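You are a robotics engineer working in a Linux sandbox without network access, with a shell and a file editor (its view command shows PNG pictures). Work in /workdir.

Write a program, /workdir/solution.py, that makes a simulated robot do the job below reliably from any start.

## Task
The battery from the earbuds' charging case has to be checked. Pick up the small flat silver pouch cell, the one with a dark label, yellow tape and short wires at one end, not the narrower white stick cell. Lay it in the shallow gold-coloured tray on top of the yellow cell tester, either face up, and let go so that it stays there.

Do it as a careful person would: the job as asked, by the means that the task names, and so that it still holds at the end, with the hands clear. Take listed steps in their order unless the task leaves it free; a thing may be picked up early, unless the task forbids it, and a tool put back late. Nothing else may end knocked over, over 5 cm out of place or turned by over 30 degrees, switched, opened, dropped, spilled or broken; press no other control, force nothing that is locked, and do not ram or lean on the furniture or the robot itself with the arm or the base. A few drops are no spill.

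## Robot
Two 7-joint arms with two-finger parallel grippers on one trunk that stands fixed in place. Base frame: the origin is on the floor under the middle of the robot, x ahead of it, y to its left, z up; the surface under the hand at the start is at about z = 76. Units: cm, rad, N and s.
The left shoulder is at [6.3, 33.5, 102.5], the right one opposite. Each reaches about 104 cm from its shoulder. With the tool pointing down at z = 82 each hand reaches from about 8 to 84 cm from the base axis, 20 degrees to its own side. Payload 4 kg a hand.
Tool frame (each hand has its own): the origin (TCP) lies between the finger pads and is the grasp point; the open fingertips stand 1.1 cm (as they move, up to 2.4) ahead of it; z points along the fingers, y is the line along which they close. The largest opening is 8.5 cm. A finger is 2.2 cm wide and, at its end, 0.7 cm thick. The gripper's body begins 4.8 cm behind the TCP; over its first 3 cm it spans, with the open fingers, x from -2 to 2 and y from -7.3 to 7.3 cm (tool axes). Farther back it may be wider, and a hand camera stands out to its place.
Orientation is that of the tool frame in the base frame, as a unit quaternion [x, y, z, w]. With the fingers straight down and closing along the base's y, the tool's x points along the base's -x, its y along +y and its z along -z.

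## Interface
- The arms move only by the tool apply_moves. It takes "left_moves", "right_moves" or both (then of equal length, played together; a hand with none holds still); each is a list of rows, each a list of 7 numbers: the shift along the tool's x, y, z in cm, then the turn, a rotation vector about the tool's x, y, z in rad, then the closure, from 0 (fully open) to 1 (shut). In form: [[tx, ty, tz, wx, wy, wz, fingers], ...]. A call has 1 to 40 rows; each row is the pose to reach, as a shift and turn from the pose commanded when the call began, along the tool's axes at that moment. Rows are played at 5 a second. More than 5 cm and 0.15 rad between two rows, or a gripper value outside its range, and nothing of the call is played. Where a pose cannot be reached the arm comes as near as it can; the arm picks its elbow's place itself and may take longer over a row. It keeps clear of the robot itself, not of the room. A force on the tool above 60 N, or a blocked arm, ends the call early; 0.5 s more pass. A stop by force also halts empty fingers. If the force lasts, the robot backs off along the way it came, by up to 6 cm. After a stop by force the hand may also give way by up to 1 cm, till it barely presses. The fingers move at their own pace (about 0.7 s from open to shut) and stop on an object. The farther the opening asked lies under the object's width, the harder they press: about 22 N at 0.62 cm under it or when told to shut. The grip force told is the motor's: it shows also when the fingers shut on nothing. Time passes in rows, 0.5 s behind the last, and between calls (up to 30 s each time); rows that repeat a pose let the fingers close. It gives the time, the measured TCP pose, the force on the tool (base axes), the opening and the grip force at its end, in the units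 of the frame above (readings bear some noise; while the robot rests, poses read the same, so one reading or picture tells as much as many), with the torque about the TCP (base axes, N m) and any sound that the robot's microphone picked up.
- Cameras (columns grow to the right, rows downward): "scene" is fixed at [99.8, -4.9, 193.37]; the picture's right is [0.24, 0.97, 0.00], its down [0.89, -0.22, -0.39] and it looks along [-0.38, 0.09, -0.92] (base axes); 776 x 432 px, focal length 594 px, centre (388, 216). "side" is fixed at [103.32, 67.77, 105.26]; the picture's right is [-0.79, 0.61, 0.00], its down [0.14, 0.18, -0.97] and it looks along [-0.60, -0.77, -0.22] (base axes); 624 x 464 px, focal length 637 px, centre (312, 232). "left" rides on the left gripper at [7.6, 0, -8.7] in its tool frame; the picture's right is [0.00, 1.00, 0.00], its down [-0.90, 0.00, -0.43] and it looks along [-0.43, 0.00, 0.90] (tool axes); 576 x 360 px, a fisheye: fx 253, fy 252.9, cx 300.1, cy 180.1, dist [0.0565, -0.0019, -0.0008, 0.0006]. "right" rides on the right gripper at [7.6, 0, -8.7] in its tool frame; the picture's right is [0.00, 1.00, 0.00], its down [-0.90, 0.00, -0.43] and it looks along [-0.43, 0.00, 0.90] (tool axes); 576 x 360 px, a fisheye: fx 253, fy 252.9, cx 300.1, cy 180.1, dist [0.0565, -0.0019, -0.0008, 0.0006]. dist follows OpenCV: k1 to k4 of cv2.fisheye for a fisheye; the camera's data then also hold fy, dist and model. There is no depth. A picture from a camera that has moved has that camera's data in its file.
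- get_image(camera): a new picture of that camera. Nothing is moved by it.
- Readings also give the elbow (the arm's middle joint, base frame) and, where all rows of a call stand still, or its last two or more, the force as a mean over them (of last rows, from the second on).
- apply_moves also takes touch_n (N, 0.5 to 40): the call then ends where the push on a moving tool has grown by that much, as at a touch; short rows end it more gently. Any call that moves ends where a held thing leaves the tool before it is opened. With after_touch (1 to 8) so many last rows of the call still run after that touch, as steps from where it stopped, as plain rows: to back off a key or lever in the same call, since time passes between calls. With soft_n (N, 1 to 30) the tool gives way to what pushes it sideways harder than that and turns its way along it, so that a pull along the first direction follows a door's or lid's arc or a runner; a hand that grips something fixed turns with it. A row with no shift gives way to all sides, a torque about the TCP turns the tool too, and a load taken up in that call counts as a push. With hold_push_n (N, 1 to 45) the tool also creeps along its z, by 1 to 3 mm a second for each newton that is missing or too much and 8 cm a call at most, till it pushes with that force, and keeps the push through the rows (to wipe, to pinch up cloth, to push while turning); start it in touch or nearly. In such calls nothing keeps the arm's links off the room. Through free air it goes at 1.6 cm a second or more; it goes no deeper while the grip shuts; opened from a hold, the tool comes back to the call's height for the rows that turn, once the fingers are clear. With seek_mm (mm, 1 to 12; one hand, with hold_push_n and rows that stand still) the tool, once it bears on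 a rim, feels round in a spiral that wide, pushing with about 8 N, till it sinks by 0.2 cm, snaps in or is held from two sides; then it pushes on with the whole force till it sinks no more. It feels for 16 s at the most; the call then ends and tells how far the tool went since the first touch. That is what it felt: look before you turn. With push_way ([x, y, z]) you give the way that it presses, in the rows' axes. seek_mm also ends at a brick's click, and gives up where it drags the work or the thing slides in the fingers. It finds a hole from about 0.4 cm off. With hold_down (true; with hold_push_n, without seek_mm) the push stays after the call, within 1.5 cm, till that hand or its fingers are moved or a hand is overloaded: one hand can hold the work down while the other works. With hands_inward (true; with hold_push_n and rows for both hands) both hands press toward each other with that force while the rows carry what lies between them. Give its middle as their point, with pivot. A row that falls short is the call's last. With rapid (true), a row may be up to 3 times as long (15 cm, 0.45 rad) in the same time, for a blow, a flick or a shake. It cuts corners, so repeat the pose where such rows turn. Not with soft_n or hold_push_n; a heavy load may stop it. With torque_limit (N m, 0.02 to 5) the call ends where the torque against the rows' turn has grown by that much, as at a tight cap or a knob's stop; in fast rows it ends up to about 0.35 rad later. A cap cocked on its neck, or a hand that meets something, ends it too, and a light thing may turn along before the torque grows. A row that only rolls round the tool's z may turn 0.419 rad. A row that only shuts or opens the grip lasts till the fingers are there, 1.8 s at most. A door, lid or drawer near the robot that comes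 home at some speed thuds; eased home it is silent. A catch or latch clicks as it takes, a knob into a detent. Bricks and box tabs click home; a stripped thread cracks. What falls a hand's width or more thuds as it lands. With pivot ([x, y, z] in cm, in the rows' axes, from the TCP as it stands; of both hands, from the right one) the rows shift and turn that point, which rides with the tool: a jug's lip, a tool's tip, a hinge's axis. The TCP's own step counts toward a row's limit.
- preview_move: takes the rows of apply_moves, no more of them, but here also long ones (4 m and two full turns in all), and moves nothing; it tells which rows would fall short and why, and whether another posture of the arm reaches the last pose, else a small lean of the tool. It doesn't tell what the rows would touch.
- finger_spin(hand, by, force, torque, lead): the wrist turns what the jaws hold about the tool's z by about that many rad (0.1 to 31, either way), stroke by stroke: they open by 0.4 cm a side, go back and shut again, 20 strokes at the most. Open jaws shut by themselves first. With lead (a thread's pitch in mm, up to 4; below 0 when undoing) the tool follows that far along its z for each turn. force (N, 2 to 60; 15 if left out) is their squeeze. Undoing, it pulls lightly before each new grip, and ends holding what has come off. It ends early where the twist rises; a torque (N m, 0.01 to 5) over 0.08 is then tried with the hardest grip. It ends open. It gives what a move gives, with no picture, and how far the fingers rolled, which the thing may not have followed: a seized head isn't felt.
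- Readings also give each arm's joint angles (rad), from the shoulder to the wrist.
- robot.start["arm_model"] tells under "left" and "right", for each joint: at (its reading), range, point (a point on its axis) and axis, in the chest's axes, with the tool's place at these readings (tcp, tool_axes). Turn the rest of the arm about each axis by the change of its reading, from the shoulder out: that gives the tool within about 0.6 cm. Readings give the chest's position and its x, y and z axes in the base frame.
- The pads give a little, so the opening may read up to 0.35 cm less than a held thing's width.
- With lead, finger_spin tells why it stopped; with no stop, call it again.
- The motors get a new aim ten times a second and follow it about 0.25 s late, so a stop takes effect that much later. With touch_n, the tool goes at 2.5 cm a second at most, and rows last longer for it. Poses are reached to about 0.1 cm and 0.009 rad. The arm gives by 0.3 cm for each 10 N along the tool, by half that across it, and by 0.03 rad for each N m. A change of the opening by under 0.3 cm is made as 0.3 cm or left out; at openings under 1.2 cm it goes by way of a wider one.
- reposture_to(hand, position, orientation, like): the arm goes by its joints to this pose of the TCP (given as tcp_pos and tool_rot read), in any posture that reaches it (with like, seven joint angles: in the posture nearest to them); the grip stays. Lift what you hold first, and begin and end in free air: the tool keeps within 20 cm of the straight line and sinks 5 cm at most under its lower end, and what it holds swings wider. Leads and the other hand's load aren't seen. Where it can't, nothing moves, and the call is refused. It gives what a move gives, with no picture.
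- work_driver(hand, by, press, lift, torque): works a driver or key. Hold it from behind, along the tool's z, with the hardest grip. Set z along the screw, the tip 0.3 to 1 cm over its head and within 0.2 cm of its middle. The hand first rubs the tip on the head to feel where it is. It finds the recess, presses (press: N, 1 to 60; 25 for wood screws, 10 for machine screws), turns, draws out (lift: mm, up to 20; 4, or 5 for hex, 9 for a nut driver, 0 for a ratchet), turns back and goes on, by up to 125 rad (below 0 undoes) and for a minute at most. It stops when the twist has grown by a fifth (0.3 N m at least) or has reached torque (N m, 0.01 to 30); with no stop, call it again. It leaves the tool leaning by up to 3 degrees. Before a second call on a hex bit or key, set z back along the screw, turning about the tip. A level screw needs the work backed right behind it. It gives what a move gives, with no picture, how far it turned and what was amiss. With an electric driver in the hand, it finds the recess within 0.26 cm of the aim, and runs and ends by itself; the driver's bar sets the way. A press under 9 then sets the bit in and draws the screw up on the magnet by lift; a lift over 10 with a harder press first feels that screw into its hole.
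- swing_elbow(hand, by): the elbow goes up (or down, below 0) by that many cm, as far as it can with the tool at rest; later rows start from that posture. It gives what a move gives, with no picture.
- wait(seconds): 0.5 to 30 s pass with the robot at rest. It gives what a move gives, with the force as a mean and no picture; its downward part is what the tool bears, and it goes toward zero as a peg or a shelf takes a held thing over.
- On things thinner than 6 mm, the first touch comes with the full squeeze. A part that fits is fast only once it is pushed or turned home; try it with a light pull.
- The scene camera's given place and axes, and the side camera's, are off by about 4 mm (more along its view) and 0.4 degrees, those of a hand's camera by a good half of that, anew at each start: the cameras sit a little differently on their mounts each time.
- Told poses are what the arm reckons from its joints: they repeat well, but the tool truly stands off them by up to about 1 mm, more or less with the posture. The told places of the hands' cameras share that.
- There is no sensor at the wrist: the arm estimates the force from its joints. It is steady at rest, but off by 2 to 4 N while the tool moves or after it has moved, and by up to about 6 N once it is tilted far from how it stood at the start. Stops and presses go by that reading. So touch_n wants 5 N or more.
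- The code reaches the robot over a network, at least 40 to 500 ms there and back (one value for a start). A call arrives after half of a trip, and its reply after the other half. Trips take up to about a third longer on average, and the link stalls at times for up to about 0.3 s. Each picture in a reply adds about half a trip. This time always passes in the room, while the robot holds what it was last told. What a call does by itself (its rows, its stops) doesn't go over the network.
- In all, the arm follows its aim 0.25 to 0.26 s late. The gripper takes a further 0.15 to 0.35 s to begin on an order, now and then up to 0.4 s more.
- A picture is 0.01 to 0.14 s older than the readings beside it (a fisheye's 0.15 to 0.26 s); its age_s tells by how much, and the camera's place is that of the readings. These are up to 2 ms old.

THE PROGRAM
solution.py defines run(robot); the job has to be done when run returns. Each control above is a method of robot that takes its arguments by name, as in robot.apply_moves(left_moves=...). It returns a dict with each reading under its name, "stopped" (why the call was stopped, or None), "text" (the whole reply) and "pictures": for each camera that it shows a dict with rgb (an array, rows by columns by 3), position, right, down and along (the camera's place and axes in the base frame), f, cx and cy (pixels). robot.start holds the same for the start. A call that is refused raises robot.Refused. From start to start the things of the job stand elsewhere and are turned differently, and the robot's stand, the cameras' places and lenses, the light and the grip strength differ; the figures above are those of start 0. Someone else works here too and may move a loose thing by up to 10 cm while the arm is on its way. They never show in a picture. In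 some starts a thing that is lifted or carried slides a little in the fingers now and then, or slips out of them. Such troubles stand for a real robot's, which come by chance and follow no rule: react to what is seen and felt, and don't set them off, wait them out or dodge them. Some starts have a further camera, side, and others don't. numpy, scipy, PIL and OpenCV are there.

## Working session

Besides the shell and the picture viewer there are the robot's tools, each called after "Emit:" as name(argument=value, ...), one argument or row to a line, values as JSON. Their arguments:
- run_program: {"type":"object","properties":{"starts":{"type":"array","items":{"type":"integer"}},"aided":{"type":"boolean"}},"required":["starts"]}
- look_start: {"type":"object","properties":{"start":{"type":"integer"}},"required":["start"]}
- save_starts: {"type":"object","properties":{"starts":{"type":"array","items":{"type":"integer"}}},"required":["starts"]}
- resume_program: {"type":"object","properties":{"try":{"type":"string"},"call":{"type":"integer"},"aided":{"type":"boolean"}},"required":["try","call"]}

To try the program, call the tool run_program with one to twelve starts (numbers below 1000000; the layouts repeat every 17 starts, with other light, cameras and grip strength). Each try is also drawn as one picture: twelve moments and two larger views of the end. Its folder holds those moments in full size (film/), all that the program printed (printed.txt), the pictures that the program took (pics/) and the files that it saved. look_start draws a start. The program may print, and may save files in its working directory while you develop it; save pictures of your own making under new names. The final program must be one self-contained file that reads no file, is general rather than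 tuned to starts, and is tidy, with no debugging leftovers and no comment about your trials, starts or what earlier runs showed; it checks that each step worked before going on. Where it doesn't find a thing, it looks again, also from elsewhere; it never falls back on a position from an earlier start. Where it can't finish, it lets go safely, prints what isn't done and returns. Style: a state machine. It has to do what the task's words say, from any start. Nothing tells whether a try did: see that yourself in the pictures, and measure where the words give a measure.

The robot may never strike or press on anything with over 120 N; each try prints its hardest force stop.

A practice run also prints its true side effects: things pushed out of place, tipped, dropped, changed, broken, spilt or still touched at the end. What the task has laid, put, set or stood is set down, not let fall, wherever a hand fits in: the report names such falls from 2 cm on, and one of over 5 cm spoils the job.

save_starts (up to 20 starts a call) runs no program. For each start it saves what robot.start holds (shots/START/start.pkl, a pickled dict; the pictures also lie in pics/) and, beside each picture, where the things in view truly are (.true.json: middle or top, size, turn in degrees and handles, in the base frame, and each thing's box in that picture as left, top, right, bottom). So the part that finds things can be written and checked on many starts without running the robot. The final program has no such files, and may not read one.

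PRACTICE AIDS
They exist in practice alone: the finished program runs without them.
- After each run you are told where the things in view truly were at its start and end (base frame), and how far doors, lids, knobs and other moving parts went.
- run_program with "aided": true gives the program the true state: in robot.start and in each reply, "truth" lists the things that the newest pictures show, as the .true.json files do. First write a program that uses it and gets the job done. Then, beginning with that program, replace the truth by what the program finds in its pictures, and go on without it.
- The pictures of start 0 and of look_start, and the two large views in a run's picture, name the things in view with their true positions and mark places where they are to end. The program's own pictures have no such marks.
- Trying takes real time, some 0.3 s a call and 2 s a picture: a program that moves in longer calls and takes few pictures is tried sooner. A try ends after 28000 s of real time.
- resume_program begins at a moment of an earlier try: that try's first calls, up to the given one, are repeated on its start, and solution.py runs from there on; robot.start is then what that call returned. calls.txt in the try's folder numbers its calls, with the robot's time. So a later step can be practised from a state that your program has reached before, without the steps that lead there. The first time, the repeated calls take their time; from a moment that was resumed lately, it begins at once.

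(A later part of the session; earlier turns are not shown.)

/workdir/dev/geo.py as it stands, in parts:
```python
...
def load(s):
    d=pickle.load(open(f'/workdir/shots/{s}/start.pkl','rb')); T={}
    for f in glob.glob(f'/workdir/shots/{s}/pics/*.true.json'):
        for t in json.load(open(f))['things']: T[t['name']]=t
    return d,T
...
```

Emit:
run_program(
  starts=[6,7,9,10,11,12,13,14,15,16],
  aided=true,
)

```text
start 6: the program ran to its end; ended at 29 s after 28 calls; force stops 0; side effects: none; picture: runs/004_start6/film.png
truly, at the start (base frame, cm): pouch cell middle [73.2, 18.1, 76.4], turned -30.0 degrees; cell tester tray top [76.5, -13.0, 80.7], turned -90.0 degrees; silicone ear tip middle [68.0, -21.0, 76.3], turned -98.0 degrees; charging circuit board middle [69.5, -30.5, 76.2], turned -104.0 degrees; blue charging case lid middle [66.4, 29.3, 77.4], turned to -0.0 degrees (shut 0.0, open 105.0); cell test button middle [73.0, -15.9, 78.4], slid to -0.0 (shut 0.0, open 0.2); earbud charging case middle [68.8, 29.4, 77.4], turned 93.0 degrees; cell tester middle [76.5, -13.0, 78.6], turned -90.0 degrees; tweezer leaf middle [72.8, 27.7, 76.5], turned to 3.0 degrees (shut 0.0, open 3.0); charging circuit board middle [76.0, -31.5, 76.2], turned -82.0 degrees; tweezers middle [72.0, 27.5, 76.2], turned -152.0 degrees; steel prying pick middle [74.5, 23.2, 76.3], turned 1.0 degrees; cleaning brush middle [66.0, 3.1, 76.7], turned -88.0 degrees; torn rubber mat middle [74.8, 24.7, 76.1], turned -90.0 degrees; precision screwdriver middle [69.6, 1.9, 76.4], turned 76.0 degrees; pliers handle middle [76.5, 15.6, 76.5], turned to -0.0 degrees (shut 0.0, open 25.0)
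truly, at the end (base frame, cm): pouch cell middle [77.2, -13.3, 81.0], turned -34.0 degrees; cell tester tray top [76.5, -13.0, 80.7], turned -90.0 degrees; cell tester middle [76.5, -13.0, 78.6], turned -90.0 degrees; precision screwdriver middle [69.6, 1.9, 76.4], turned 76.0 degrees; metal spudger middle [72.2, 1.5, 76.2], turned -102.0 degrees; cleaning brush middle [66.0, 3.1, 76.7], turned -88.0 degrees; silicone ear tip middle [68.0, -21.0, 76.3], turned -98.0 degrees; cleaning cloth middle [81.9, 0.4, 77.2], its own corners [[78.3, 7.0, 76.3], [77.8, 6.4, 76.9], [76.1, 5.9, 77.2], [78.3, 7.0, 78.0]], 28% lying open; white charging case lid middle [92.4, -8.4, 86.3], turned to -0.0 degrees (shut 0.0, open 105.0); earbud stem cover middle [78.0, 7.6, 76.3], turned 162.0 degrees; white earbud middle [78.2, 8.6, 76.7], turned 162.0 degrees; alcohol dispenser middle [84.5, -25.0, 79.9], turned -90.0 degrees; silicone ear tip middle [77.6, 10.1, 76.5], turned 162.0 degrees; earbud charging case middle [94.7, -7.8, 86.3], turned 104.0 degrees; charging circuit board middle [69.5, -30.5, 76.2], turned -104.0 degrees; charging circuit board middle [76.0, -31.5, 76.2], turned -82.0 degrees
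truly, parts that move: blue charging case lid turns from 0 (shut) to 105 (open) degrees: -0 at the start, -0 to -0 on the way, -0 at the end; cell test button slides from 0 (shut) to 2 (open) mm: -0 at the start, -0 to -0 on the way, -0 at the end; tweezer leaf turns from 0 (shut) to 3 (open) degrees: 3 at the start, 3 to 3 on the way, 3 at the end; pliers handle turns from 0 (shut) to 25 (open) degrees: -0 at the start, -0 to -0 on the way, -0 at the end; white charging case lid turns from 0 (shut) to 105 (open) degrees: -0 at the start, -0 to -0 on the way, -0 at the end

start 7: the program ran to its end; ended at 32 s after 28 calls; force stops 0; side effects: none; picture: runs/004_start7/film.png
truly, at the start (base frame, cm): pouch cell middle [68.3, 17.5, 76.4], turned -19.0 degrees; cell tester tray top [71.5, -13.0, 80.7], turned -90.0 degrees; blue charging case lid middle [61.4, 29.3, 77.4], turned to -0.0 degrees (shut 0.0, open 105.0); silicone ear tip middle [63.0, -21.0, 76.3], turned -98.0 degrees; earbud charging case middle [63.8, 29.4, 77.4], turned 93.0 degrees; cell test button middle [68.0, -15.9, 78.4], slid to -0.0 (shut 0.0, open 0.2); tweezer leaf middle [67.8, 27.7, 76.5], turned to 3.0 degrees (shut 0.0, open 3.0); tweezers middle [67.0, 27.5, 76.2], turned -152.0 degrees; cell tester middle [71.5, -13.0, 78.6], turned -90.0 degrees; charging circuit board middle [64.5, -30.5, 76.2], turned -104.0 degrees; steel prying pick middle [69.5, 23.2, 76.3], turned 1.0 degrees; torn rubber mat middle [69.8, 24.7, 76.1], turned -90.0 degrees; cleaning brush middle [61.0, 3.1, 76.7], turned -88.0 degrees; precision screwdriver middle [64.6, 1.9, 76.4], turned 76.0 degrees; rubber band middle [63.9, 47.0, 76.4]; earbud circuit board middle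 [74.1, 29.6, 77.3], turned 75.0 degrees
truly, at the end (base frame, cm): pouch cell middle [72.2, -13.3, 81.0], turned -35.0 degrees; cell tester tray top [71.5, -13.0, 80.7], turned -90.0 degrees; cell tester middle [71.5, -13.0, 78.6], turned -90.0 degrees; precision screwdriver middle [64.6, 1.9, 76.4], turned 76.0 degrees; metal spudger middle [67.2, 1.4, 76.2], turned -102.0 degrees; cleaning brush middle [61.0, 3.1, 76.7], turned -88.0 degrees; silicone ear tip middle [63.0, -21.0, 76.3], turned -98.0 degrees; cleaning cloth middle [76.9, 0.4, 77.2], its own corners [[73.3, 6.9, 76.3], [72.8, 6.4, 76.9], [71.1, 5.9, 77.2], [73.3, 7.0, 78.0]], 28% lying open; white charging case lid middle [87.4, -8.4, 86.3], turned to -0.0 degrees (shut 0.0, open 105.0); earbud stem cover middle [73.0, 7.6, 76.3], turned 162.0 degrees; white earbud middle [73.2, 8.6, 76.7], turned 162.0 degrees; alcohol dispenser middle [79.5, -25.0, 79.9], turned -90.0 degrees; silicone ear tip middle [72.6, 10.1, 76.5], turned 162.0 degrees; earbud charging case middle [89.7, -7.8, 86.3], turned 104.0 degrees; charging circuit board middle [64.5, -30.5, 76.2], turned -104.0 degrees; charging circuit board middle [71.0, -31.5, 76.2], turned -82.0 degrees
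truly, parts that move: blue charging case lid turns from 0 (shut) to 105 (open) degrees: -0 at the start, -0 to -0 on the way, -0 at the end; cell test button slides from 0 (shut) to 2 (open) mm: -0 at the start, -0 to -0 on the way, -0 at the end; tweezer leaf turns from 0 (shut) to 3 (open) degrees: 3 at the start, 3 to 3 on the way, 3 at the end; pliers handle turns from 0 (shut) to 25 (open) degrees: -0 at the start, -0 to -0 on the way, -0 at the end; white charging case lid turns from 0 (shut) to 105 (open) degrees: -0 at the start, -0 to -0 on the way, -0 at the end

start 9: the program ran to its end; ended at 31 s after 28 calls; force stops 0; side effects: none; picture: runs/004_start9/film.png
truly, at the start (base frame, cm): pouch cell middle [68.4, 15.9, 76.4], turned -106.0 degrees; cell tester tray top [76.5, -13.0, 80.7], turned -90.0 degrees; silicone ear tip middle [68.0, -21.0, 76.3], turned -98.0 degrees; cell test button middle [73.0, -15.9, 78.4], slid to -0.0 (shut 0.0, open 0.2); charging circuit board middle [69.5, -30.5, 76.2], turned -104.0 degrees; cell tester middle [76.5, -13.0, 78.6], turned -90.0 degrees; charging circuit board middle [76.0, -31.5, 76.2], turned -82.0 degrees; blue charging case lid middle [66.4, 29.3, 77.4], turned to -0.0 degrees (shut 0.0, open 105.0); alcohol dispenser middle [84.5, -25.0, 79.9], turned -90.0 degrees; earbud charging case middle [68.8, 29.4, 77.4], turned 93.0 degrees; precision screwdriver middle [69.6, 1.9, 76.4], turned 76.0 degrees; cleaning brush middle [66.0, 3.1, 76.7], turned -88.0 degrees; metal spudger middle [72.2, 1.4, 76.2], turned -102.0 degrees; tweezer leaf middle [72.8, 27.7, 76.5], turned to 3.0 degrees (shut 0.0, open 3.0); tweezers middle [72.0, 27.5, 76.2], turned -152.0 degrees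; steel prying pick middle [74.5, 23.2, 76.3], turned 1.0 degrees
truly, at the end (base frame, cm): pouch cell middle [75.9, -12.7, 81.0], turned 147.0 degrees; cell tester tray top [76.5, -13.0, 80.7], turned -90.0 degrees; cell tester middle [76.5, -13.0, 78.6], turned -90.0 degrees; precision screwdriver middle [69.6, 1.9, 76.4], turned 76.0 degrees; metal spudger middle [72.2, 1.4, 76.2], turned -102.0 degrees; cleaning brush middle [66.0, 3.1, 76.7], turned -88.0 degrees; silicone ear tip middle [68.0, -21.0, 76.3], turned -98.0 degrees; cleaning cloth middle [81.9, 0.4, 77.2], its own corners [[78.3, 6.9, 76.3], [77.8, 6.4, 76.9], [76.1, 5.9, 77.2], [78.3, 7.0, 78.0]], 28% lying open; white charging case lid middle [92.4, -8.4, 86.3], turned to -0.0 degrees (shut 0.0, open 105.0); earbud stem cover middle [78.0, 7.6, 76.3], turned 162.0 degrees; white earbud middle [78.2, 8.6, 76.7], turned 162.0 degrees; alcohol dispenser middle [84.5, -25.0, 79.9], turned -90.0 degrees; silicone ear tip middle [77.6, 10.1, 76.5], turned 162.0 degrees; earbud charging case middle [94.7, -7.8, 86.3], turned 104.0 degrees; charging circuit board middle [69.5, -30.5, 76.2], turned -104.0 degrees; charging circuit board middle [76.0, -31.5, 76.2], turned -82.0 degrees
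truly, parts that move: cell test button slides from 0 (shut) to 2 (open) mm: -0 at the start, -0 to -0 on the way, -0 at the end; blue charging case lid turns from 0 (shut) to 105 (open) degrees: -0 at the start, -0 to -0 on the way, -0 at the end; tweezer leaf turns from 0 (shut) to 3 (open) degrees: 3 at the start, 3 to 3 on the way, 3 at the end; pliers handle turns from 0 (shut) to 25 (open) degrees: -0 at the start, -0 to -0 on the way, -0 at the end; white charging case lid turns from 0 (shut) to 105 (open) degrees: -0 at the start, -0 to -0 on the way, -0 at the end

start 10: the program ran to its end; ended at 32 s after 28 calls; force stops 0; side effects: none; picture: runs/004_start10/film.png
truly, at the start (base frame, cm): pouch cell middle [67.7, 19.9, 76.4], turned -92.0 degrees; cell tester tray top [76.5, -13.0, 80.7], turned -90.0 degrees; blue charging case lid middle [66.4, 29.3, 77.4], turned to -0.0 degrees (shut 0.0, open 105.0); earbud charging case middle [68.8, 29.4, 77.4], turned 93.0 degrees; tweezer leaf middle [72.8, 27.7, 76.5], turned to 3.0 degrees (shut 0.0, open 3.0); tweezers middle [72.0, 27.5, 76.2], turned -152.0 degrees; rubber band middle [68.2, 48.5, 76.3]; steel prying pick middle [74.5, 23.2, 76.3], turned 1.0 degrees; torn rubber mat middle [74.8, 24.7, 76.1], turned -90.0 degrees; silicone ear tip middle [68.0, -21.0, 76.3], turned -98.0 degrees; earbud circuit board middle [79.1, 29.6, 77.3], turned 75.0 degrees; opened earbud middle [78.6, 30.2, 76.7], turned 75.0 degrees; cell test button middle [73.0, -15.9, 78.4], slid to -0.0 (shut 0.0, open 0.2); earbud stem cover middle [86.7, 33.8, 85.1], turned 48.0 degrees; charging circuit board middle [69.5, -30.5, 76.2], turned -104.0 degrees; pliers handle middle [76.5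, 15.6, 76.5], turned to -0.0 degrees (shut 0.0, open 25.0)
truly, at the end (base frame, cm): pouch cell middle [76.9, -13.3, 81.0], turned -33.0 degrees; cell tester tray top [76.5, -13.0, 80.7], turned -90.0 degrees; cell tester middle [76.5, -13.0, 78.6], turned -90.0 degrees; precision screwdriver middle [69.6, 1.9, 76.4], turned 76.0 degrees; metal spudger middle [72.2, 1.4, 76.2], turned -102.0 degrees; cleaning brush middle [66.0, 3.1, 76.7], turned -88.0 degrees; silicone ear tip middle [68.0, -21.0, 76.3], turned -98.0 degrees; cleaning cloth middle [81.9, 0.4, 77.2], its own corners [[78.3, 6.9, 76.3], [77.8, 6.4, 76.9], [76.1, 5.9, 77.2], [78.3, 7.0, 78.0]], 28% lying open; white charging case lid middle [92.4, -8.4, 86.3], turned to -0.0 degrees (shut 0.0, open 105.0); earbud stem cover middle [78.0, 7.6, 76.3], turned 162.0 degrees; white earbud middle [78.2, 8.6, 76.7], turned 162.0 degrees; alcohol dispenser middle [84.5, -25.0, 79.9], turned -90.0 degrees; silicone ear tip middle [77.6, 10.1, 76.5], turned 162.0 degrees; earbud charging case middle [94.7, -7.8, 86.3], turned 104.0 degrees; charging circuit board middle [69.5, -30.5, 76.2], turned -104.0 degrees; charging circuit board middle [76.0, -31.5, 76.2], turned -82.0 degrees
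truly, parts that move: blue charging case lid turns from 0 (shut) to 105 (open) degrees: -0 at the start, -0 to -0 on the way, -0 at the end; tweezer leaf turns from 0 (shut) to 3 (open) degrees: 3 at the start, 3 to 3 on the way, 3 at the end; cell test button slides from 0 (shut) to 2 (open) mm: -0 at the start, -0 to -0 on the way, -0 at the end; pliers handle turns from 0 (shut) to 25 (open) degrees: -0 at the start, -0 to -0 on the way, -0 at the end; white charging case lid turns from 0 (shut) to 105 (open) degrees: -0 at the start, -0 to -0 on the way, -0 at the end; soldering heat dial turns from 0 (shut) to 270 (open) degrees: 0 at the start, 0 to 0 on the way, 0 at the end

start 11: the program ran to its end; ended at 37 s after 28 calls; force stops 0; side effects: none; picture: runs/004_start11/film.png
truly, at the start (base frame, cm): pouch cell middle [67.5, 23.8, 76.4], turned -95.0 degrees; cell tester tray top [76.5, -8.0, 80.7], turned -90.0 degrees; blue charging case lid middle [66.4, 34.3, 77.4], turned to -0.0 degrees (shut 0.0, open 105.0); earbud charging case middle [68.8, 34.4, 77.4], turned 93.0 degrees; tweezer leaf middle [72.8, 32.7, 76.5], turned to 3.0 degrees (shut 0.0, open 3.0); tweezers middle [72.0, 32.5, 76.2], turned -152.0 degrees; steel prying pick middle [74.5, 28.2, 76.3], turned 1.0 degrees; torn rubber mat middle [74.8, 29.7, 76.1], turned -90.0 degrees; silicone ear tip middle [68.0, -16.0, 76.3], turned -98.0 degrees; pliers handle middle [76.5, 20.6, 76.5], turned to -0.0 degrees (shut 0.0, open 25.0); cleaning brush middle [66.0, 8.1, 76.7], turned -88.0 degrees; cell test button middle [73.0, -10.9, 78.4], slid to -0.0 (shut 0.0, open 0.2); earbud circuit board middle [79.0, 34.6, 77.3], turned 75.0 degrees; opened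 earbud middle [78.6, 35.2, 76.7], turned 75.0 degrees; white earbud middle [78.2, 13.6, 76.7], turned 162.0 degrees; cell tester middle [76.5, -8.0, 78.6], turned -90.0 degrees
truly, at the end (base frame, cm): pouch cell middle [77.1, -8.4, 81.0], turned -31.0 degrees; cell tester tray top [76.5, -8.0, 80.7], turned -90.0 degrees; cell tester middle [76.5, -8.0, 78.6], turned -90.0 degrees; precision screwdriver middle [69.6, 6.9, 76.4], turned 76.0 degrees; metal spudger middle [72.2, 6.5, 76.2], turned -102.0 degrees; silicone ear tip middle [68.0, -16.0, 76.3], turned -98.0 degrees; cleaning brush middle [66.0, 8.1, 76.7], turned -88.0 degrees; cleaning cloth middle [81.9, 5.4, 77.2], its own corners [[78.3, 12.0, 76.3], [77.8, 11.4, 76.9], [76.1, 10.9, 77.2], [78.3, 12.0, 78.0]], 28% lying open; white charging case lid middle [92.4, -3.4, 86.3], turned to -0.0 degrees (shut 0.0, open 105.0); earbud stem cover middle [78.0, 12.6, 76.3], turned 162.0 degrees; white earbud middle [78.2, 13.6, 76.7], turned 162.0 degrees; alcohol dispenser middle [84.5, -20.0, 79.9], turned -90.0 degrees; silicone ear tip middle [77.6, 15.1, 76.5], turned 162.0 degrees; earbud charging case middle [94.7, -2.8, 86.3], turned 104.0 degrees; charging circuit board middle [69.5, -25.5, 76.2], turned -104.0 degrees; charging circuit board middle [76.0, -26.5, 76.2], turned -82.0 degrees
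truly, parts that move: blue charging case lid turns from 0 (shut) to 105 (open) degrees: -0 at the start, -0 to -0 on the way, -0 at the end; tweezer leaf turns from 0 (shut) to 3 (open) degrees: 3 at the start, 3 to 3 on the way, 3 at the end; pliers handle turns from 0 (shut) to 25 (open) degrees: -0 at the start, -0 to -0 on the way, -0 at the end; cell test button slides from 0 (shut) to 2 (open) mm: -0 at the start, -0 to -0 on the way, -0 at the end; white charging case lid turns from 0 (shut) to 105 (open) degrees: -0 at the start, -0 to -0 on the way, -0 at the end

start 12: the program ran to its end; ended at 29 s after 28 calls; force stops 0; side effects: none; picture: runs/004_start12/film.png
truly, at the start (base frame, cm): pouch cell middle [65.3, 18.0, 76.4], turned 101.0 degrees; cell tester tray top [71.5, -13.0, 80.7], turned -90.0 degrees; blue charging case lid middle [61.4, 29.3, 77.4], turned to -0.0 degrees (shut 0.0, open 105.0); silicone ear tip middle [63.0, -21.0, 76.3], turned -98.0 degrees; earbud charging case middle [63.8, 29.4, 77.4], turned 93.0 degrees; charging circuit board middle [64.5, -30.5, 76.2], turned -104.0 degrees; cell test button middle [68.0, -15.9, 78.4], slid to -0.0 (shut 0.0, open 0.2); tweezer leaf middle [67.8, 27.7, 76.5], turned to 3.0 degrees (shut 0.0, open 3.0); tweezers middle [67.0, 27.5, 76.2], turned -152.0 degrees; steel prying pick middle [69.5, 23.2, 76.3], turned 1.0 degrees; cell tester middle [71.5, -13.0, 78.6], turned -90.0 degrees; torn rubber mat middle [69.8, 24.7, 76.1], turned -90.0 degrees; charging circuit board middle [71.0, -31.5, 76.2], turned -82.0 degrees; earbud circuit board middle [74.0, 29.6, 77.3], turned 75.0 degrees; opened earbud middle [73.6, 30.2, 76.7], turned 75.0 degrees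; pliers handle middle [71.5, 15.6, 76.5], turned to -0.0 degrees (shut 0.0, open 25.0)
truly, at the end (base frame, cm): pouch cell middle [70.9, -12.6, 81.0], turned 145.0 degrees; cell tester tray top [71.5, -13.0, 80.7], turned -90.0 degrees; cell tester middle [71.5, -13.0, 78.6], turned -90.0 degrees; precision screwdriver middle [64.6, 1.9, 76.4], turned 76.0 degrees; metal spudger middle [67.2, 1.5, 76.2], turned -102.0 degrees; cleaning brush middle [61.0, 3.1, 76.7], turned -88.0 degrees; silicone ear tip middle [63.0, -21.0, 76.3], turned -98.0 degrees; cleaning cloth middle [76.9, 0.4, 77.2], its own corners [[73.3, 7.0, 76.3], [72.8, 6.4, 76.9], [71.1, 5.9, 77.2], [73.3, 7.0, 78.0]], 28% lying open; white charging case lid middle [87.4, -8.4, 86.3], turned to -0.0 degrees (shut 0.0, open 105.0); earbud stem cover middle [73.0, 7.6, 76.3], turned 162.0 degrees; white earbud middle [73.2, 8.6, 76.7], turned 162.0 degrees; alcohol dispenser middle [79.5, -25.0, 79.9], turned -90.0 degrees; silicone ear tip middle [72.6, 10.1, 76.5], turned 162.0 degrees; earbud charging case middle [89.7, -7.8, 86.3], turned 104.0 degrees; charging circuit board middle [64.5, -30.5, 76.2], turned -104.0 degrees; charging circuit board middle [71.0, -31.5, 76.2], turned -82.0 degrees
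truly, parts that move: blue charging case lid turns from 0 (shut) to 105 (open) degrees: -0 at the start, -0 to -0 on the way, -0 at the end; cell test button slides from 0 (shut) to 2 (open) mm: -0 at the start, -0 to -0 on the way, -0 at the end; tweezer leaf turns from 0 (shut) to 3 (open) degrees: 3 at the start, 3 to 3 on the way, 3 at the end; pliers handle turns from 0 (shut) to 25 (open) degrees: -0 at the start, -0 to -0 on the way, -0 at the end; white charging case lid turns from 0 (shut) to 105 (open) degrees: -0 at the start, -0 to -0 on the way, -0 at the end

start 13: the program ran to its end; ended at 37 s after 28 calls; force stops 0; side effects: none; picture: runs/004_start13/film.png
truly, at the start (base frame, cm): pouch cell middle [63.1, 24.6, 76.4], turned -9.0 degrees; cell tester tray top [71.5, -8.0, 80.7], turned -90.0 degrees; silicone ear tip middle [63.0, -16.0, 76.3], turned -98.0 degrees; cell tester middle [71.5, -8.0, 78.6], turned -90.0 degrees; blue charging case lid middle [61.4, 34.3, 77.4], turned to -0.0 degrees (shut 0.0, open 105.0); charging circuit board middle [64.5, -25.5, 76.2], turned -104.0 degrees; earbud charging case middle [63.8, 34.4, 77.4], turned 93.0 degrees; cleaning brush middle [61.0, 8.1, 76.7], turned -88.0 degrees; precision screwdriver middle [64.6, 6.9, 76.4], turned 76.0 degrees; tweezer leaf middle [67.8, 32.7, 76.5], turned to 3.0 degrees (shut 0.0, open 3.0); charging circuit board middle [71.0, -26.5, 76.2], turned -82.0 degrees; tweezers middle [67.0, 32.5, 76.2], turned -152.0 degrees; steel prying pick middle [69.5, 28.2, 76.3], turned 1.0 degrees; torn rubber mat middle [69.8, 29.7, 76.1], turned -90.0 degrees; alcohol dispenser middle [79.5, -20.0, 79.9], turned -90.0 degrees; pliers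 handle middle [71.5, 20.6, 76.5], turned to -0.0 degrees (shut 0.0, open 25.0)
truly, at the end (base frame, cm): pouch cell middle [72.2, -8.5, 81.0], turned -32.0 degrees; cell tester tray top [71.5, -8.0, 80.7], turned -90.0 degrees; cell tester middle [71.5, -8.0, 78.6], turned -90.0 degrees; precision screwdriver middle [64.6, 6.9, 76.4], turned 76.0 degrees; metal spudger middle [67.2, 6.4, 76.2], turned -102.0 degrees; cleaning brush middle [61.0, 8.1, 76.7], turned -88.0 degrees; silicone ear tip middle [63.0, -16.0, 76.3], turned -98.0 degrees; cleaning cloth middle [76.9, 5.4, 77.2], its own corners [[73.3, 11.9, 76.3], [72.8, 11.4, 76.9], [71.1, 10.9, 77.2], [73.3, 12.0, 78.0]], 28% lying open; white charging case lid middle [87.4, -3.4, 86.3], turned to -0.0 degrees (shut 0.0, open 105.0); earbud stem cover middle [73.0, 12.6, 76.3], turned 162.0 degrees; white earbud middle [73.2, 13.6, 76.7], turned 162.0 degrees; alcohol dispenser middle [79.5, -20.0, 79.9], turned -90.0 degrees; silicone ear tip middle [72.6, 15.1, 76.5], turned 162.0 degrees; earbud charging case middle [89.7, -2.8, 86.3], turned 104.0 degrees; charging circuit board middle [64.5, -25.5, 76.2], turned -104.0 degrees; charging circuit board middle [71.0, -26.5, 76.2], turned -82.0 degrees
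truly, parts that move: blue charging case lid turns from 0 (shut) to 105 (open) degrees: -0 at the start, -0 to -0 on the way, -0 at the end; tweezer leaf turns from 0 (shut) to 3 (open) degrees: 3 at the start, 3 to 3 on the way, 3 at the end; pliers handle turns from 0 (shut) to 25 (open) degrees: -0 at the start, -0 to -0 on the way, -0 at the end; cell test button slides from 0 (shut) to 2 (open) mm: -0 at the start, -0 to -0 on the way, -0 at the end; white charging case lid turns from 0 (shut) to 105 (open) degrees: -0 at the start, -0 to -0 on the way, -0 at the end; soldering heat dial turns from 0 (shut) to 270 (open) degrees: 0 at the start, 0 to 0 on the way, 0 at the end

start 14: the program ran to its end; ended at 42 s after 28 calls; force stops 0; side effects: none; picture: runs/004_start14/film.png
truly, at the start (base frame, cm): pouch cell middle [72.5, 20.2, 76.4], turned 105.0 degrees; cell tester tray top [76.5, -13.0, 80.7], turned -90.0 degrees; silicone ear tip middle [68.0, -21.0, 76.3], turned -98.0 degrees; cell test button middle [73.0, -15.9, 78.4], slid to -0.0 (shut 0.0, open 0.2); charging circuit board middle [69.5, -30.5, 76.2], turned -104.0 degrees; cell tester middle [76.5, -13.0, 78.6], turned -90.0 degrees; cleaning brush middle [66.0, 3.1, 76.7], turned -88.0 degrees; precision screwdriver middle [69.6, 1.9, 76.4], turned 76.0 degrees; blue charging case lid middle [66.4, 29.3, 77.4], turned to -0.0 degrees (shut 0.0, open 105.0); earbud charging case middle [68.8, 29.4, 77.4], turned 93.0 degrees; metal spudger middle [72.2, 1.4, 76.2], turned -102.0 degrees; charging circuit board middle [76.0, -31.5, 76.2], turned -82.0 degrees; tweezer leaf middle [72.8, 27.7, 76.5], turned to 3.0 degrees (shut 0.0, open 3.0); tweezers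 middle [72.0, 27.5, 76.2], turned -152.0 degrees; steel prying pick middle [74.5, 23.2, 76.3], turned 1.0 degrees; alcohol dispenser middle [84.5, -25.0, 79.9], turned -90.0 degrees
truly, at the end (base frame, cm): pouch cell middle [76.0, -12.6, 81.0], turned 147.0 degrees; cell tester tray top [76.5, -13.0, 80.7], turned -90.0 degrees; cell tester middle [76.5, -13.0, 78.6], turned -90.0 degrees; precision screwdriver middle [69.6, 1.9, 76.4], turned 76.0 degrees; metal spudger middle [72.2, 1.4, 76.2], turned -102.0 degrees; cleaning brush middle [66.0, 3.1, 76.7], turned -88.0 degrees; silicone ear tip middle [68.0, -21.0, 76.3], turned -98.0 degrees; cleaning cloth middle [81.9, 0.4, 77.2], its own corners [[78.3, 6.9, 76.3], [77.8, 6.4, 76.9], [76.1, 5.9, 77.2], [78.3, 7.0, 78.0]], 28% lying open; white charging case lid middle [92.4, -8.4, 86.3], turned to -0.0 degrees (shut 0.0, open 105.0); earbud stem cover middle [78.0, 7.6, 76.3], turned 162.0 degrees; white earbud middle [78.2, 8.6, 76.7], turned 162.0 degrees; alcohol dispenser middle [84.5, -25.0, 79.9], turned -90.0 degrees; silicone ear tip middle [77.6, 10.1, 76.5], turned 162.0 degrees; earbud charging case middle [94.7, -7.8, 86.3], turned 104.0 degrees; charging circuit board middle [69.5, -30.5, 76.2], turned -104.0 degrees; charging circuit board middle [76.0, -31.5, 76.2], turned -82.0 degrees
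truly, parts that move: cell test button slides from 0 (shut) to 2 (open) mm: -0 at the start, -0 to -0 on the way, -0 at the end; blue charging case lid turns from 0 (shut) to 105 (open) degrees: -0 at the start, -0 to -0 on the way, -0 at the end; tweezer leaf turns from 0 (shut) to 3 (open) degrees: 3 at the start, 3 to 3 on the way, 3 at the end; pliers handle turns from 0 (shut) to 25 (open) degrees: -0 at the start, -0 to -0 on the way, -0 at the end; white charging case lid turns from 0 (shut) to 105 (open) degrees: -0 at the start, -0 to -0 on the way, -0 at the end

start 15: the program ran to its end; ended at 37 s after 28 calls; force stops 0; side effects: none; picture: runs/004_start15/film.png
truly, at the start (base frame, cm): pouch cell middle [69.4, 22.2, 76.4], turned -172.0 degrees; cell tester tray top [76.5, -8.0, 80.7], turned -90.0 degrees; silicone ear tip middle [68.0, -16.0, 76.3], turned -98.0 degrees; charging circuit board middle [69.5, -25.5, 76.2], turned -104.0 degrees; cell test button middle [73.0, -10.9, 78.4], slid to -0.0 (shut 0.0, open 0.2); charging circuit board middle [76.0, -26.5, 76.2], turned -82.0 degrees; blue charging case lid middle [66.4, 34.3, 77.4], turned to -0.0 degrees (shut 0.0, open 105.0); cell tester middle [76.5, -8.0, 78.6], turned -90.0 degrees; earbud charging case middle [68.8, 34.4, 77.4], turned 93.0 degrees; cleaning brush middle [66.0, 8.1, 76.7], turned -88.0 degrees; tweezer leaf middle [72.8, 32.7, 76.5], turned to 3.0 degrees (shut 0.0, open 3.0); alcohol dispenser middle [84.5, -20.0, 79.9], turned -90.0 degrees; tweezers middle [72.0, 32.5, 76.2], turned -152.0 degrees; precision screwdriver middle [69.6, 6.9, 76.4], turned 76.0 degrees; steel prying pick middle [74.5, 28.2, 76.3], turned 1.0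 degrees; torn rubber mat middle [74.8, 29.7, 76.1], turned -90.0 degrees
truly, at the end (base frame, cm): pouch cell middle [75.9, -7.7, 81.0], turned 149.0 degrees; cell tester tray top [76.5, -8.0, 80.7], turned -90.0 degrees; cell tester middle [76.5, -8.0, 78.6], turned -90.0 degrees; precision screwdriver middle [69.6, 6.9, 76.4], turned 76.0 degrees; metal spudger middle [72.2, 6.5, 76.2], turned -102.0 degrees; silicone ear tip middle [68.0, -16.0, 76.3], turned -98.0 degrees; cleaning brush middle [66.0, 8.1, 76.7], turned -88.0 degrees; cleaning cloth middle [81.9, 5.4, 77.2], its own corners [[78.3, 12.0, 76.3], [77.8, 11.4, 76.9], [76.1, 10.9, 77.2], [78.3, 12.0, 78.0]], 28% lying open; white charging case lid middle [92.4, -3.4, 86.3], turned to -0.0 degrees (shut 0.0, open 105.0); earbud stem cover middle [78.0, 12.6, 76.3], turned 162.0 degrees; alcohol dispenser middle [84.5, -20.0, 79.9], turned -90.0 degrees; white earbud middle [78.2, 13.6, 76.7], turned 162.0 degrees; earbud charging case middle [94.7, -2.8, 86.3], turned 104.0 degrees; silicone ear tip middle [77.6, 15.1, 76.5], turned 162.0 degrees; charging circuit board middle [69.5, -25.5, 76.2], turned -104.0 degrees; charging circuit board middle [76.0, -26.5, 76.2], turned -82.0 degrees
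truly, parts that move: cell test button slides from 0 (shut) to 2 (open) mm: -0 at the start, -0 to -0 on the way, -0 at the end; blue charging case lid turns from 0 (shut) to 105 (open) degrees: -0 at the start, -0 to -0 on the way, -0 at the end; tweezer leaf turns from 0 (shut) to 3 (open) degrees: 3 at the start, 3 to 3 on the way, 3 at the end; pliers handle turns from 0 (shut) to 25 (open) degrees: -0 at the start, -0 to -0 on the way, -0 at the end; white charging case lid turns from 0 (shut) to 105 (open) degrees: -0 at the start, -0 to -0 on the way, -0 at the end; soldering heat dial turns from 0 (shut) to 270 (open) degrees: 0 at the start, 0 to 0 on the way, 0 at the end

start 16: the program ran to its end; ended at 28 s after 28 calls; force stops 0; side effects: none; picture: runs/004_start16/film.png
truly, at the start (base frame, cm): pouch cell middle [67.3, 21.2, 76.4], turned -162.0 degrees; cell tester tray top [71.5, -8.0, 80.7], turned -90.0 degrees; blue charging case lid middle [61.4, 34.3, 77.4], turned to -0.0 degrees (shut 0.0, open 105.0); earbud charging case middle [63.8, 34.4, 77.4], turned 93.0 degrees; tweezer leaf middle [67.8, 32.7, 76.5], turned to 3.0 degrees (shut 0.0, open 3.0); tweezers middle [67.0, 32.5, 76.2], turned -152.0 degrees; steel prying pick middle [69.5, 28.2, 76.3], turned 1.0 degrees; torn rubber mat middle [69.8, 29.7, 76.1], turned -90.0 degrees; pliers handle middle [71.5, 20.6, 76.5], turned to -0.0 degrees (shut 0.0, open 25.0); cleaning brush middle [61.0, 8.1, 76.7], turned -88.0 degrees; earbud circuit board middle [74.1, 34.6, 77.3], turned 75.0 degrees; opened earbud middle [73.6, 35.2, 76.7], turned 75.0 degrees; cotton wad middle [82.6, 24.5, 85.4]; silicone ear tip middle [72.6, 15.1, 76.5], turned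 162.0 degrees; white earbud middle [73.2, 13.6, 76.7], turned 162.0 degrees; nipper pliers middle [75.7, 20.8, 76.8], turned -101.0 degrees
truly, at the end (base frame, cm): pouch cell middle [70.8, -7.6, 81.0], turned 148.0 degrees; cell tester tray top [71.5, -8.0, 80.7], turned -90.0 degrees; cell tester middle [71.5, -8.0, 78.6], turned -90.0 degrees; cell test button middle [68.0, -10.9, 78.4], slid to -0.0 (shut 0.0, open 0.2); precision screwdriver middle [64.6, 6.9, 76.4], turned 76.0 degrees; metal spudger middle [67.2, 6.4, 76.2], turned -102.0 degrees; cleaning brush middle [61.0, 8.1, 76.7], turned -88.0 degrees; silicone ear tip middle [63.0, -16.0, 76.3], turned -98.0 degrees; cleaning cloth middle [76.9, 5.4, 77.2], its own corners [[73.3, 11.9, 76.3], [72.8, 11.4, 76.9], [71.1, 10.9, 77.2], [73.3, 12.0, 78.0]], 28% lying open; white charging case lid middle [87.4, -3.4, 86.3], turned to -0.0 degrees (shut 0.0, open 105.0); earbud stem cover middle [73.0, 12.6, 76.3], turned 162.0 degrees; white earbud middle [73.2, 13.6, 76.7], turned 162.0 degrees; alcohol dispenser middle [79.5, -20.0, 79.9], turned -90.0 degrees; silicone ear tip middle [72.6, 15.1, 76.5], turned 162.0 degrees; earbud charging case middle [89.7, -2.8, 86.3], turned 104.0 degrees; charging circuit board middle [64.5, -25.5, 76.2], turned -104.0 degrees
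truly, parts that move: blue charging case lid turns from 0 (shut) to 105 (open) degrees: -0 at the start, -0 to -0 on the way, -0 at the end; tweezer leaf turns from 0 (shut) to 3 (open) degrees: 3 at the start, 3 to 3 on the way, 3 at the end; pliers handle turns from 0 (shut) to 25 (open) degrees: -0 at the start, -0 to -0 on the way, -0 at the end; white charging case lid turns from 0 (shut) to 105 (open) degrees: -0 at the start, -0 to -0 on the way, -0 at the end; soldering heat dial turns from 0 (shut) to 270 (open) degrees: 0 at the start, 0 to 0 on the way, 0 at the end; cell test button slides from 0 (shut) to 2 (open) mm: -0 at the start, -0 to -0 on the way, -0 at the end
```

```bash
cd /workdir; for d in runs/004_start*; do echo $d $(grep -E "^go (touch|set)" $d/log.txt | sed -E 's/.*left \[([^]]*)\] err.*/\1/' | awk '{print $3}') $(grep held $d/log.txt | sed -E "s/.*'centre': (\[[^]]*\]).*'tilt': ([0-9]+).*\} (.*)/\1 tilt \2 \3/") $(grep -c -E "MISS|LOST|STOP" $d/log.txt) $(grep -c MOVED $d/log.txt); done; python3 - <<'E'
import pickle,cv2,numpy as np,glob
ims=[]
for s in (6,7,9,10,11,12,13,14,15,16):
    r=[]
    for tag in ('look','hover','low','lift','pre','check'):
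        f=sorted(glob.glob(f'runs/004_start{s}/shot*_{tag}_left.pkl'))[0]
        p,st,T=pickle.load(open(f,'rb')); im=p['rgb'][:,:,::-1]
        r.append(im[140:290,200:400] if tag not in('pre','check') else cv2.resize(im[20:320,100:500],None,fx=.5,fy=.5,interpolation=cv2.INTER_AREA))
    ims.append(np.hstack(r))
cv2.imwrite('dev/a.png',np.vstack(ims))
E
```

```text
runs/004_start10 76.12 80.84 [77.0, -13.4, 82.3] tilt 2 [ 76.51513803 -13.0889654 82.08267767] 0 1
runs/004_start11 76.16 80.75 [77.1, -8.4, 82.3] tilt 1 [76.46679505 -8.00524468 82.11998288] 0 1
runs/004_start12 76.14 80.72 [70.8, -12.7, 82.5] tilt 0 [ 71.49019269 -13.08613675 82.28995105] 0 1
runs/004_start13 76.13 80.71 [72.1, -8.4, 82.5] tilt 0 [71.47958848 -7.96053386 82.13994529] 0 1
runs/004_start14 76.16 80.74 [76.0, -12.5, 82.5] tilt 2 [ 76.51415787 -12.91334596 82.25236439] 0 1
runs/004_start15 76.15 80.69 [75.9, -7.6, 82.5] tilt 1 [76.52577232 -8.03644055 82.16993841] 0 1
runs/004_start16 76.16 80.96 [70.8, -7.7, 82.2] tilt 0 [71.42849806 -8.0595386 82.20006135] 0 1
runs/004_start6 76.2 80.8 [77.1, -13.4, 82.4] tilt 3 [ 76.42072512 -13.11719938 82.17297617] 0 1
runs/004_start7 76.21 80.82 [72.2, -13.4, 82.4] tilt 1 [ 71.48112592 -13.14653044 82.15999944] 0 1
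runs/004_start9 76.06 80.69 [75.9, -12.6, 82.5] tilt 3 [ 76.43247175 -12.9512458 82.29287589] 0 1
```

View /workdir/dev/a.png

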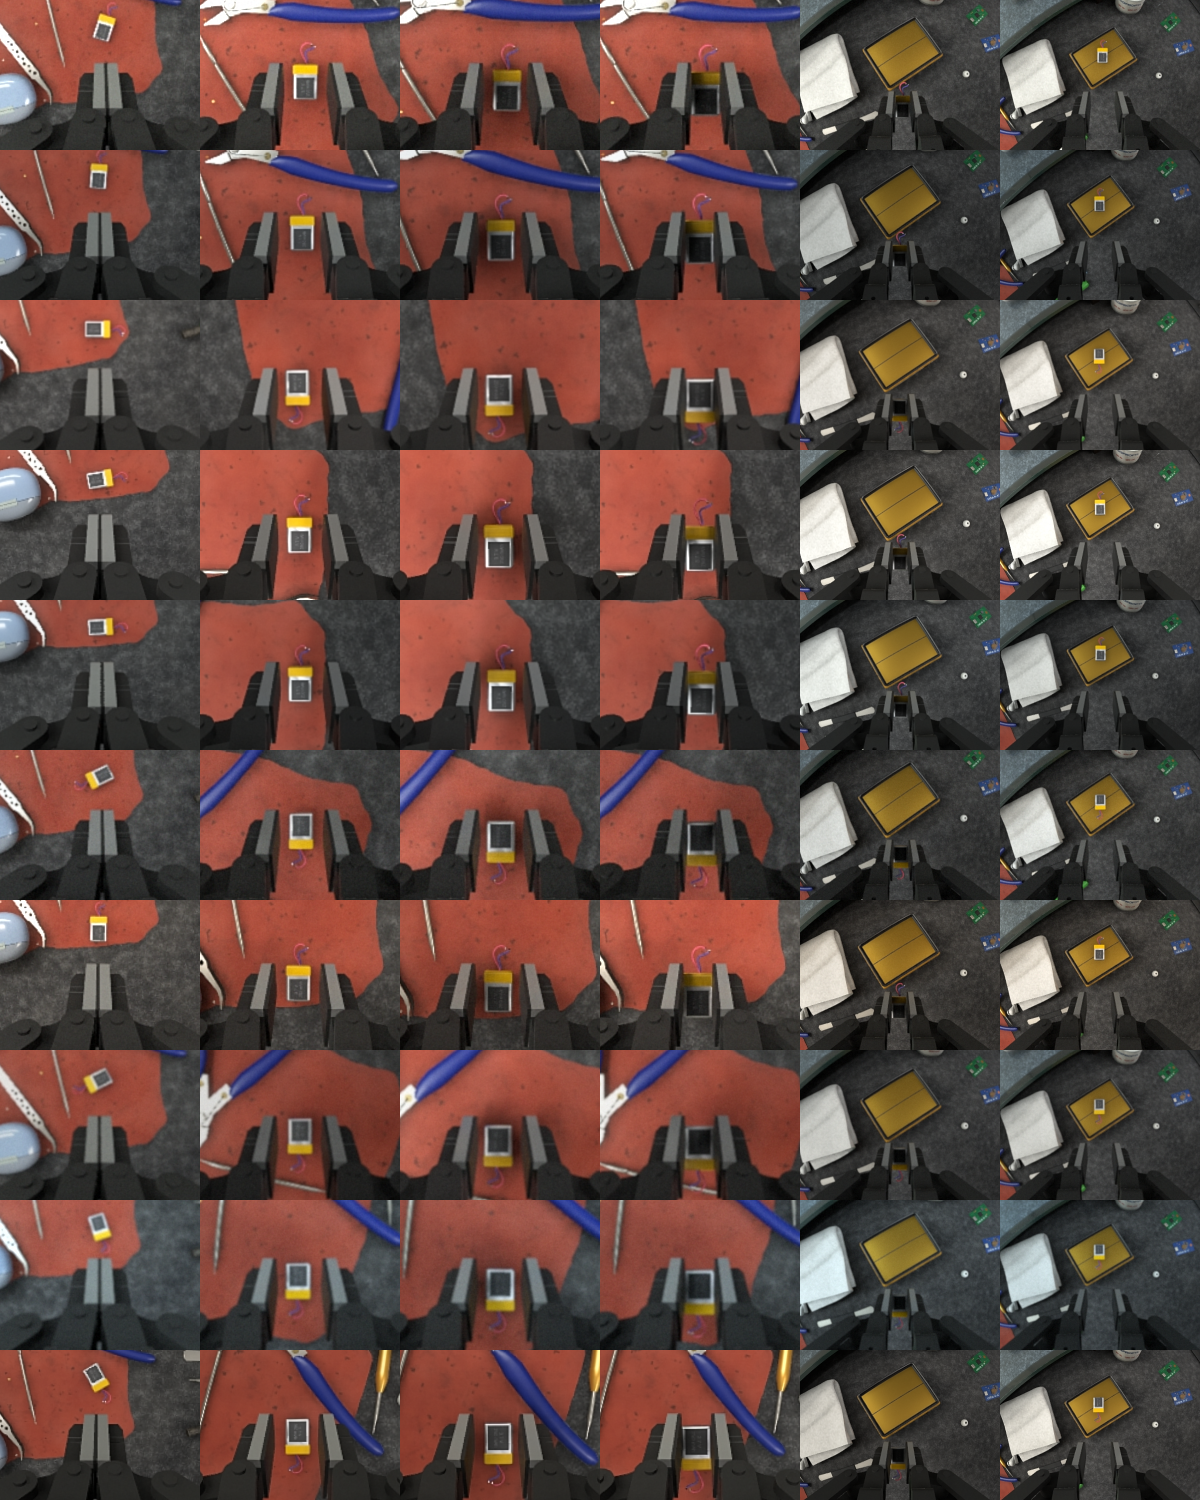

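Emit:
save_starts(
  starts=[17,18,19,20,21,22,23,24,25,26,27,28,29,30,31,32,33,34,35,36],
)

```text
shots/17: start.pkl, pics/000_scene.true.json, pics/000_right.true.json, pics/000_left.true.json, pics/000_side.true.json
shots/18: start.pkl, pics/000_scene.true.json, pics/000_right.true.json, pics/000_left.true.json, pics/000_side.true.json
shots/19: start.pkl, pics/000_scene.true.json, pics/000_right.true.json, pics/000_left.true.json, pics/000_side.true.json
shots/20: start.pkl, pics/000_scene.true.json, pics/000_right.true.json, pics/000_left.true.json, pics/000_side.true.json
shots/21: start.pkl, pics/000_scene.true.json, pics/000_right.true.json, pics/000_left.true.json, pics/000_side.true.json
shots/22: start.pkl, pics/000_scene.true.json, pics/000_right.true.json, pics/000_left.true.json, pics/000_side.true.json
shots/23: start.pkl, pics/000_scene.true.json, pics/000_right.true.json, pics/000_left.true.json, pics/000_side.true.json
shots/24: start.pkl, pics/000_scene.true.json, pics/000_right.true.json, pics/000_left.true.json, pics/000_side.true.json
shots/25: start.pkl, pics/000_scene.true.json, pics/000_right.true.json, pics/000_left.true.json, pics/000_side.true.json
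shots/26: start.pkl, pics/000_scene.true.json, pics/000_right.true.json, pics/000_left.true.json, pics/000_side.true.json
shots/27: start.pkl, pics/000_scene.true.json, pics/000_right.true.json, pics/000_left.true.json, pics/000_side.true.json
shots/28: start.pkl, pics/000_scene.true.json, pics/000_right.true.json, pics/000_left.true.json, pics/000_side.true.json
shots/29: start.pkl, pics/000_scene.true.json, pics/000_right.true.json, pics/000_left.true.json, pics/000_side.true.json
shots/30: start.pkl, pics/000_scene.true.json, pics/000_right.true.json, pics/000_left.true.json, pics/000_side.true.json
shots/31: start.pkl, pics/000_scene.true.json, pics/000_right.true.json, pics/000_left.true.json, pics/000_side.true.json
shots/32: start.pkl, pics/000_scene.true.json, pics/000_right.true.json, pics/000_left.true.json, pics/000_side.true.json
shots/33: start.pkl, pics/000_scene.true.json, pics/000_right.true.json, pics/000_left.true.json, pics/000_side.true.json
shots/34: start.pkl, pics/000_scene.true.json, pics/000_right.true.json, pics/000_left.true.json, pics/000_side.true.json
shots/35: start.pkl, pics/000_scene.true.json, pics/000_right.true.json, pics/000_left.true.json, pics/000_side.true.json
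shots/36: start.pkl, pics/000_scene.true.json, pics/000_right.true.json, pics/000_left.true.json, pics/000_side.true.json
```

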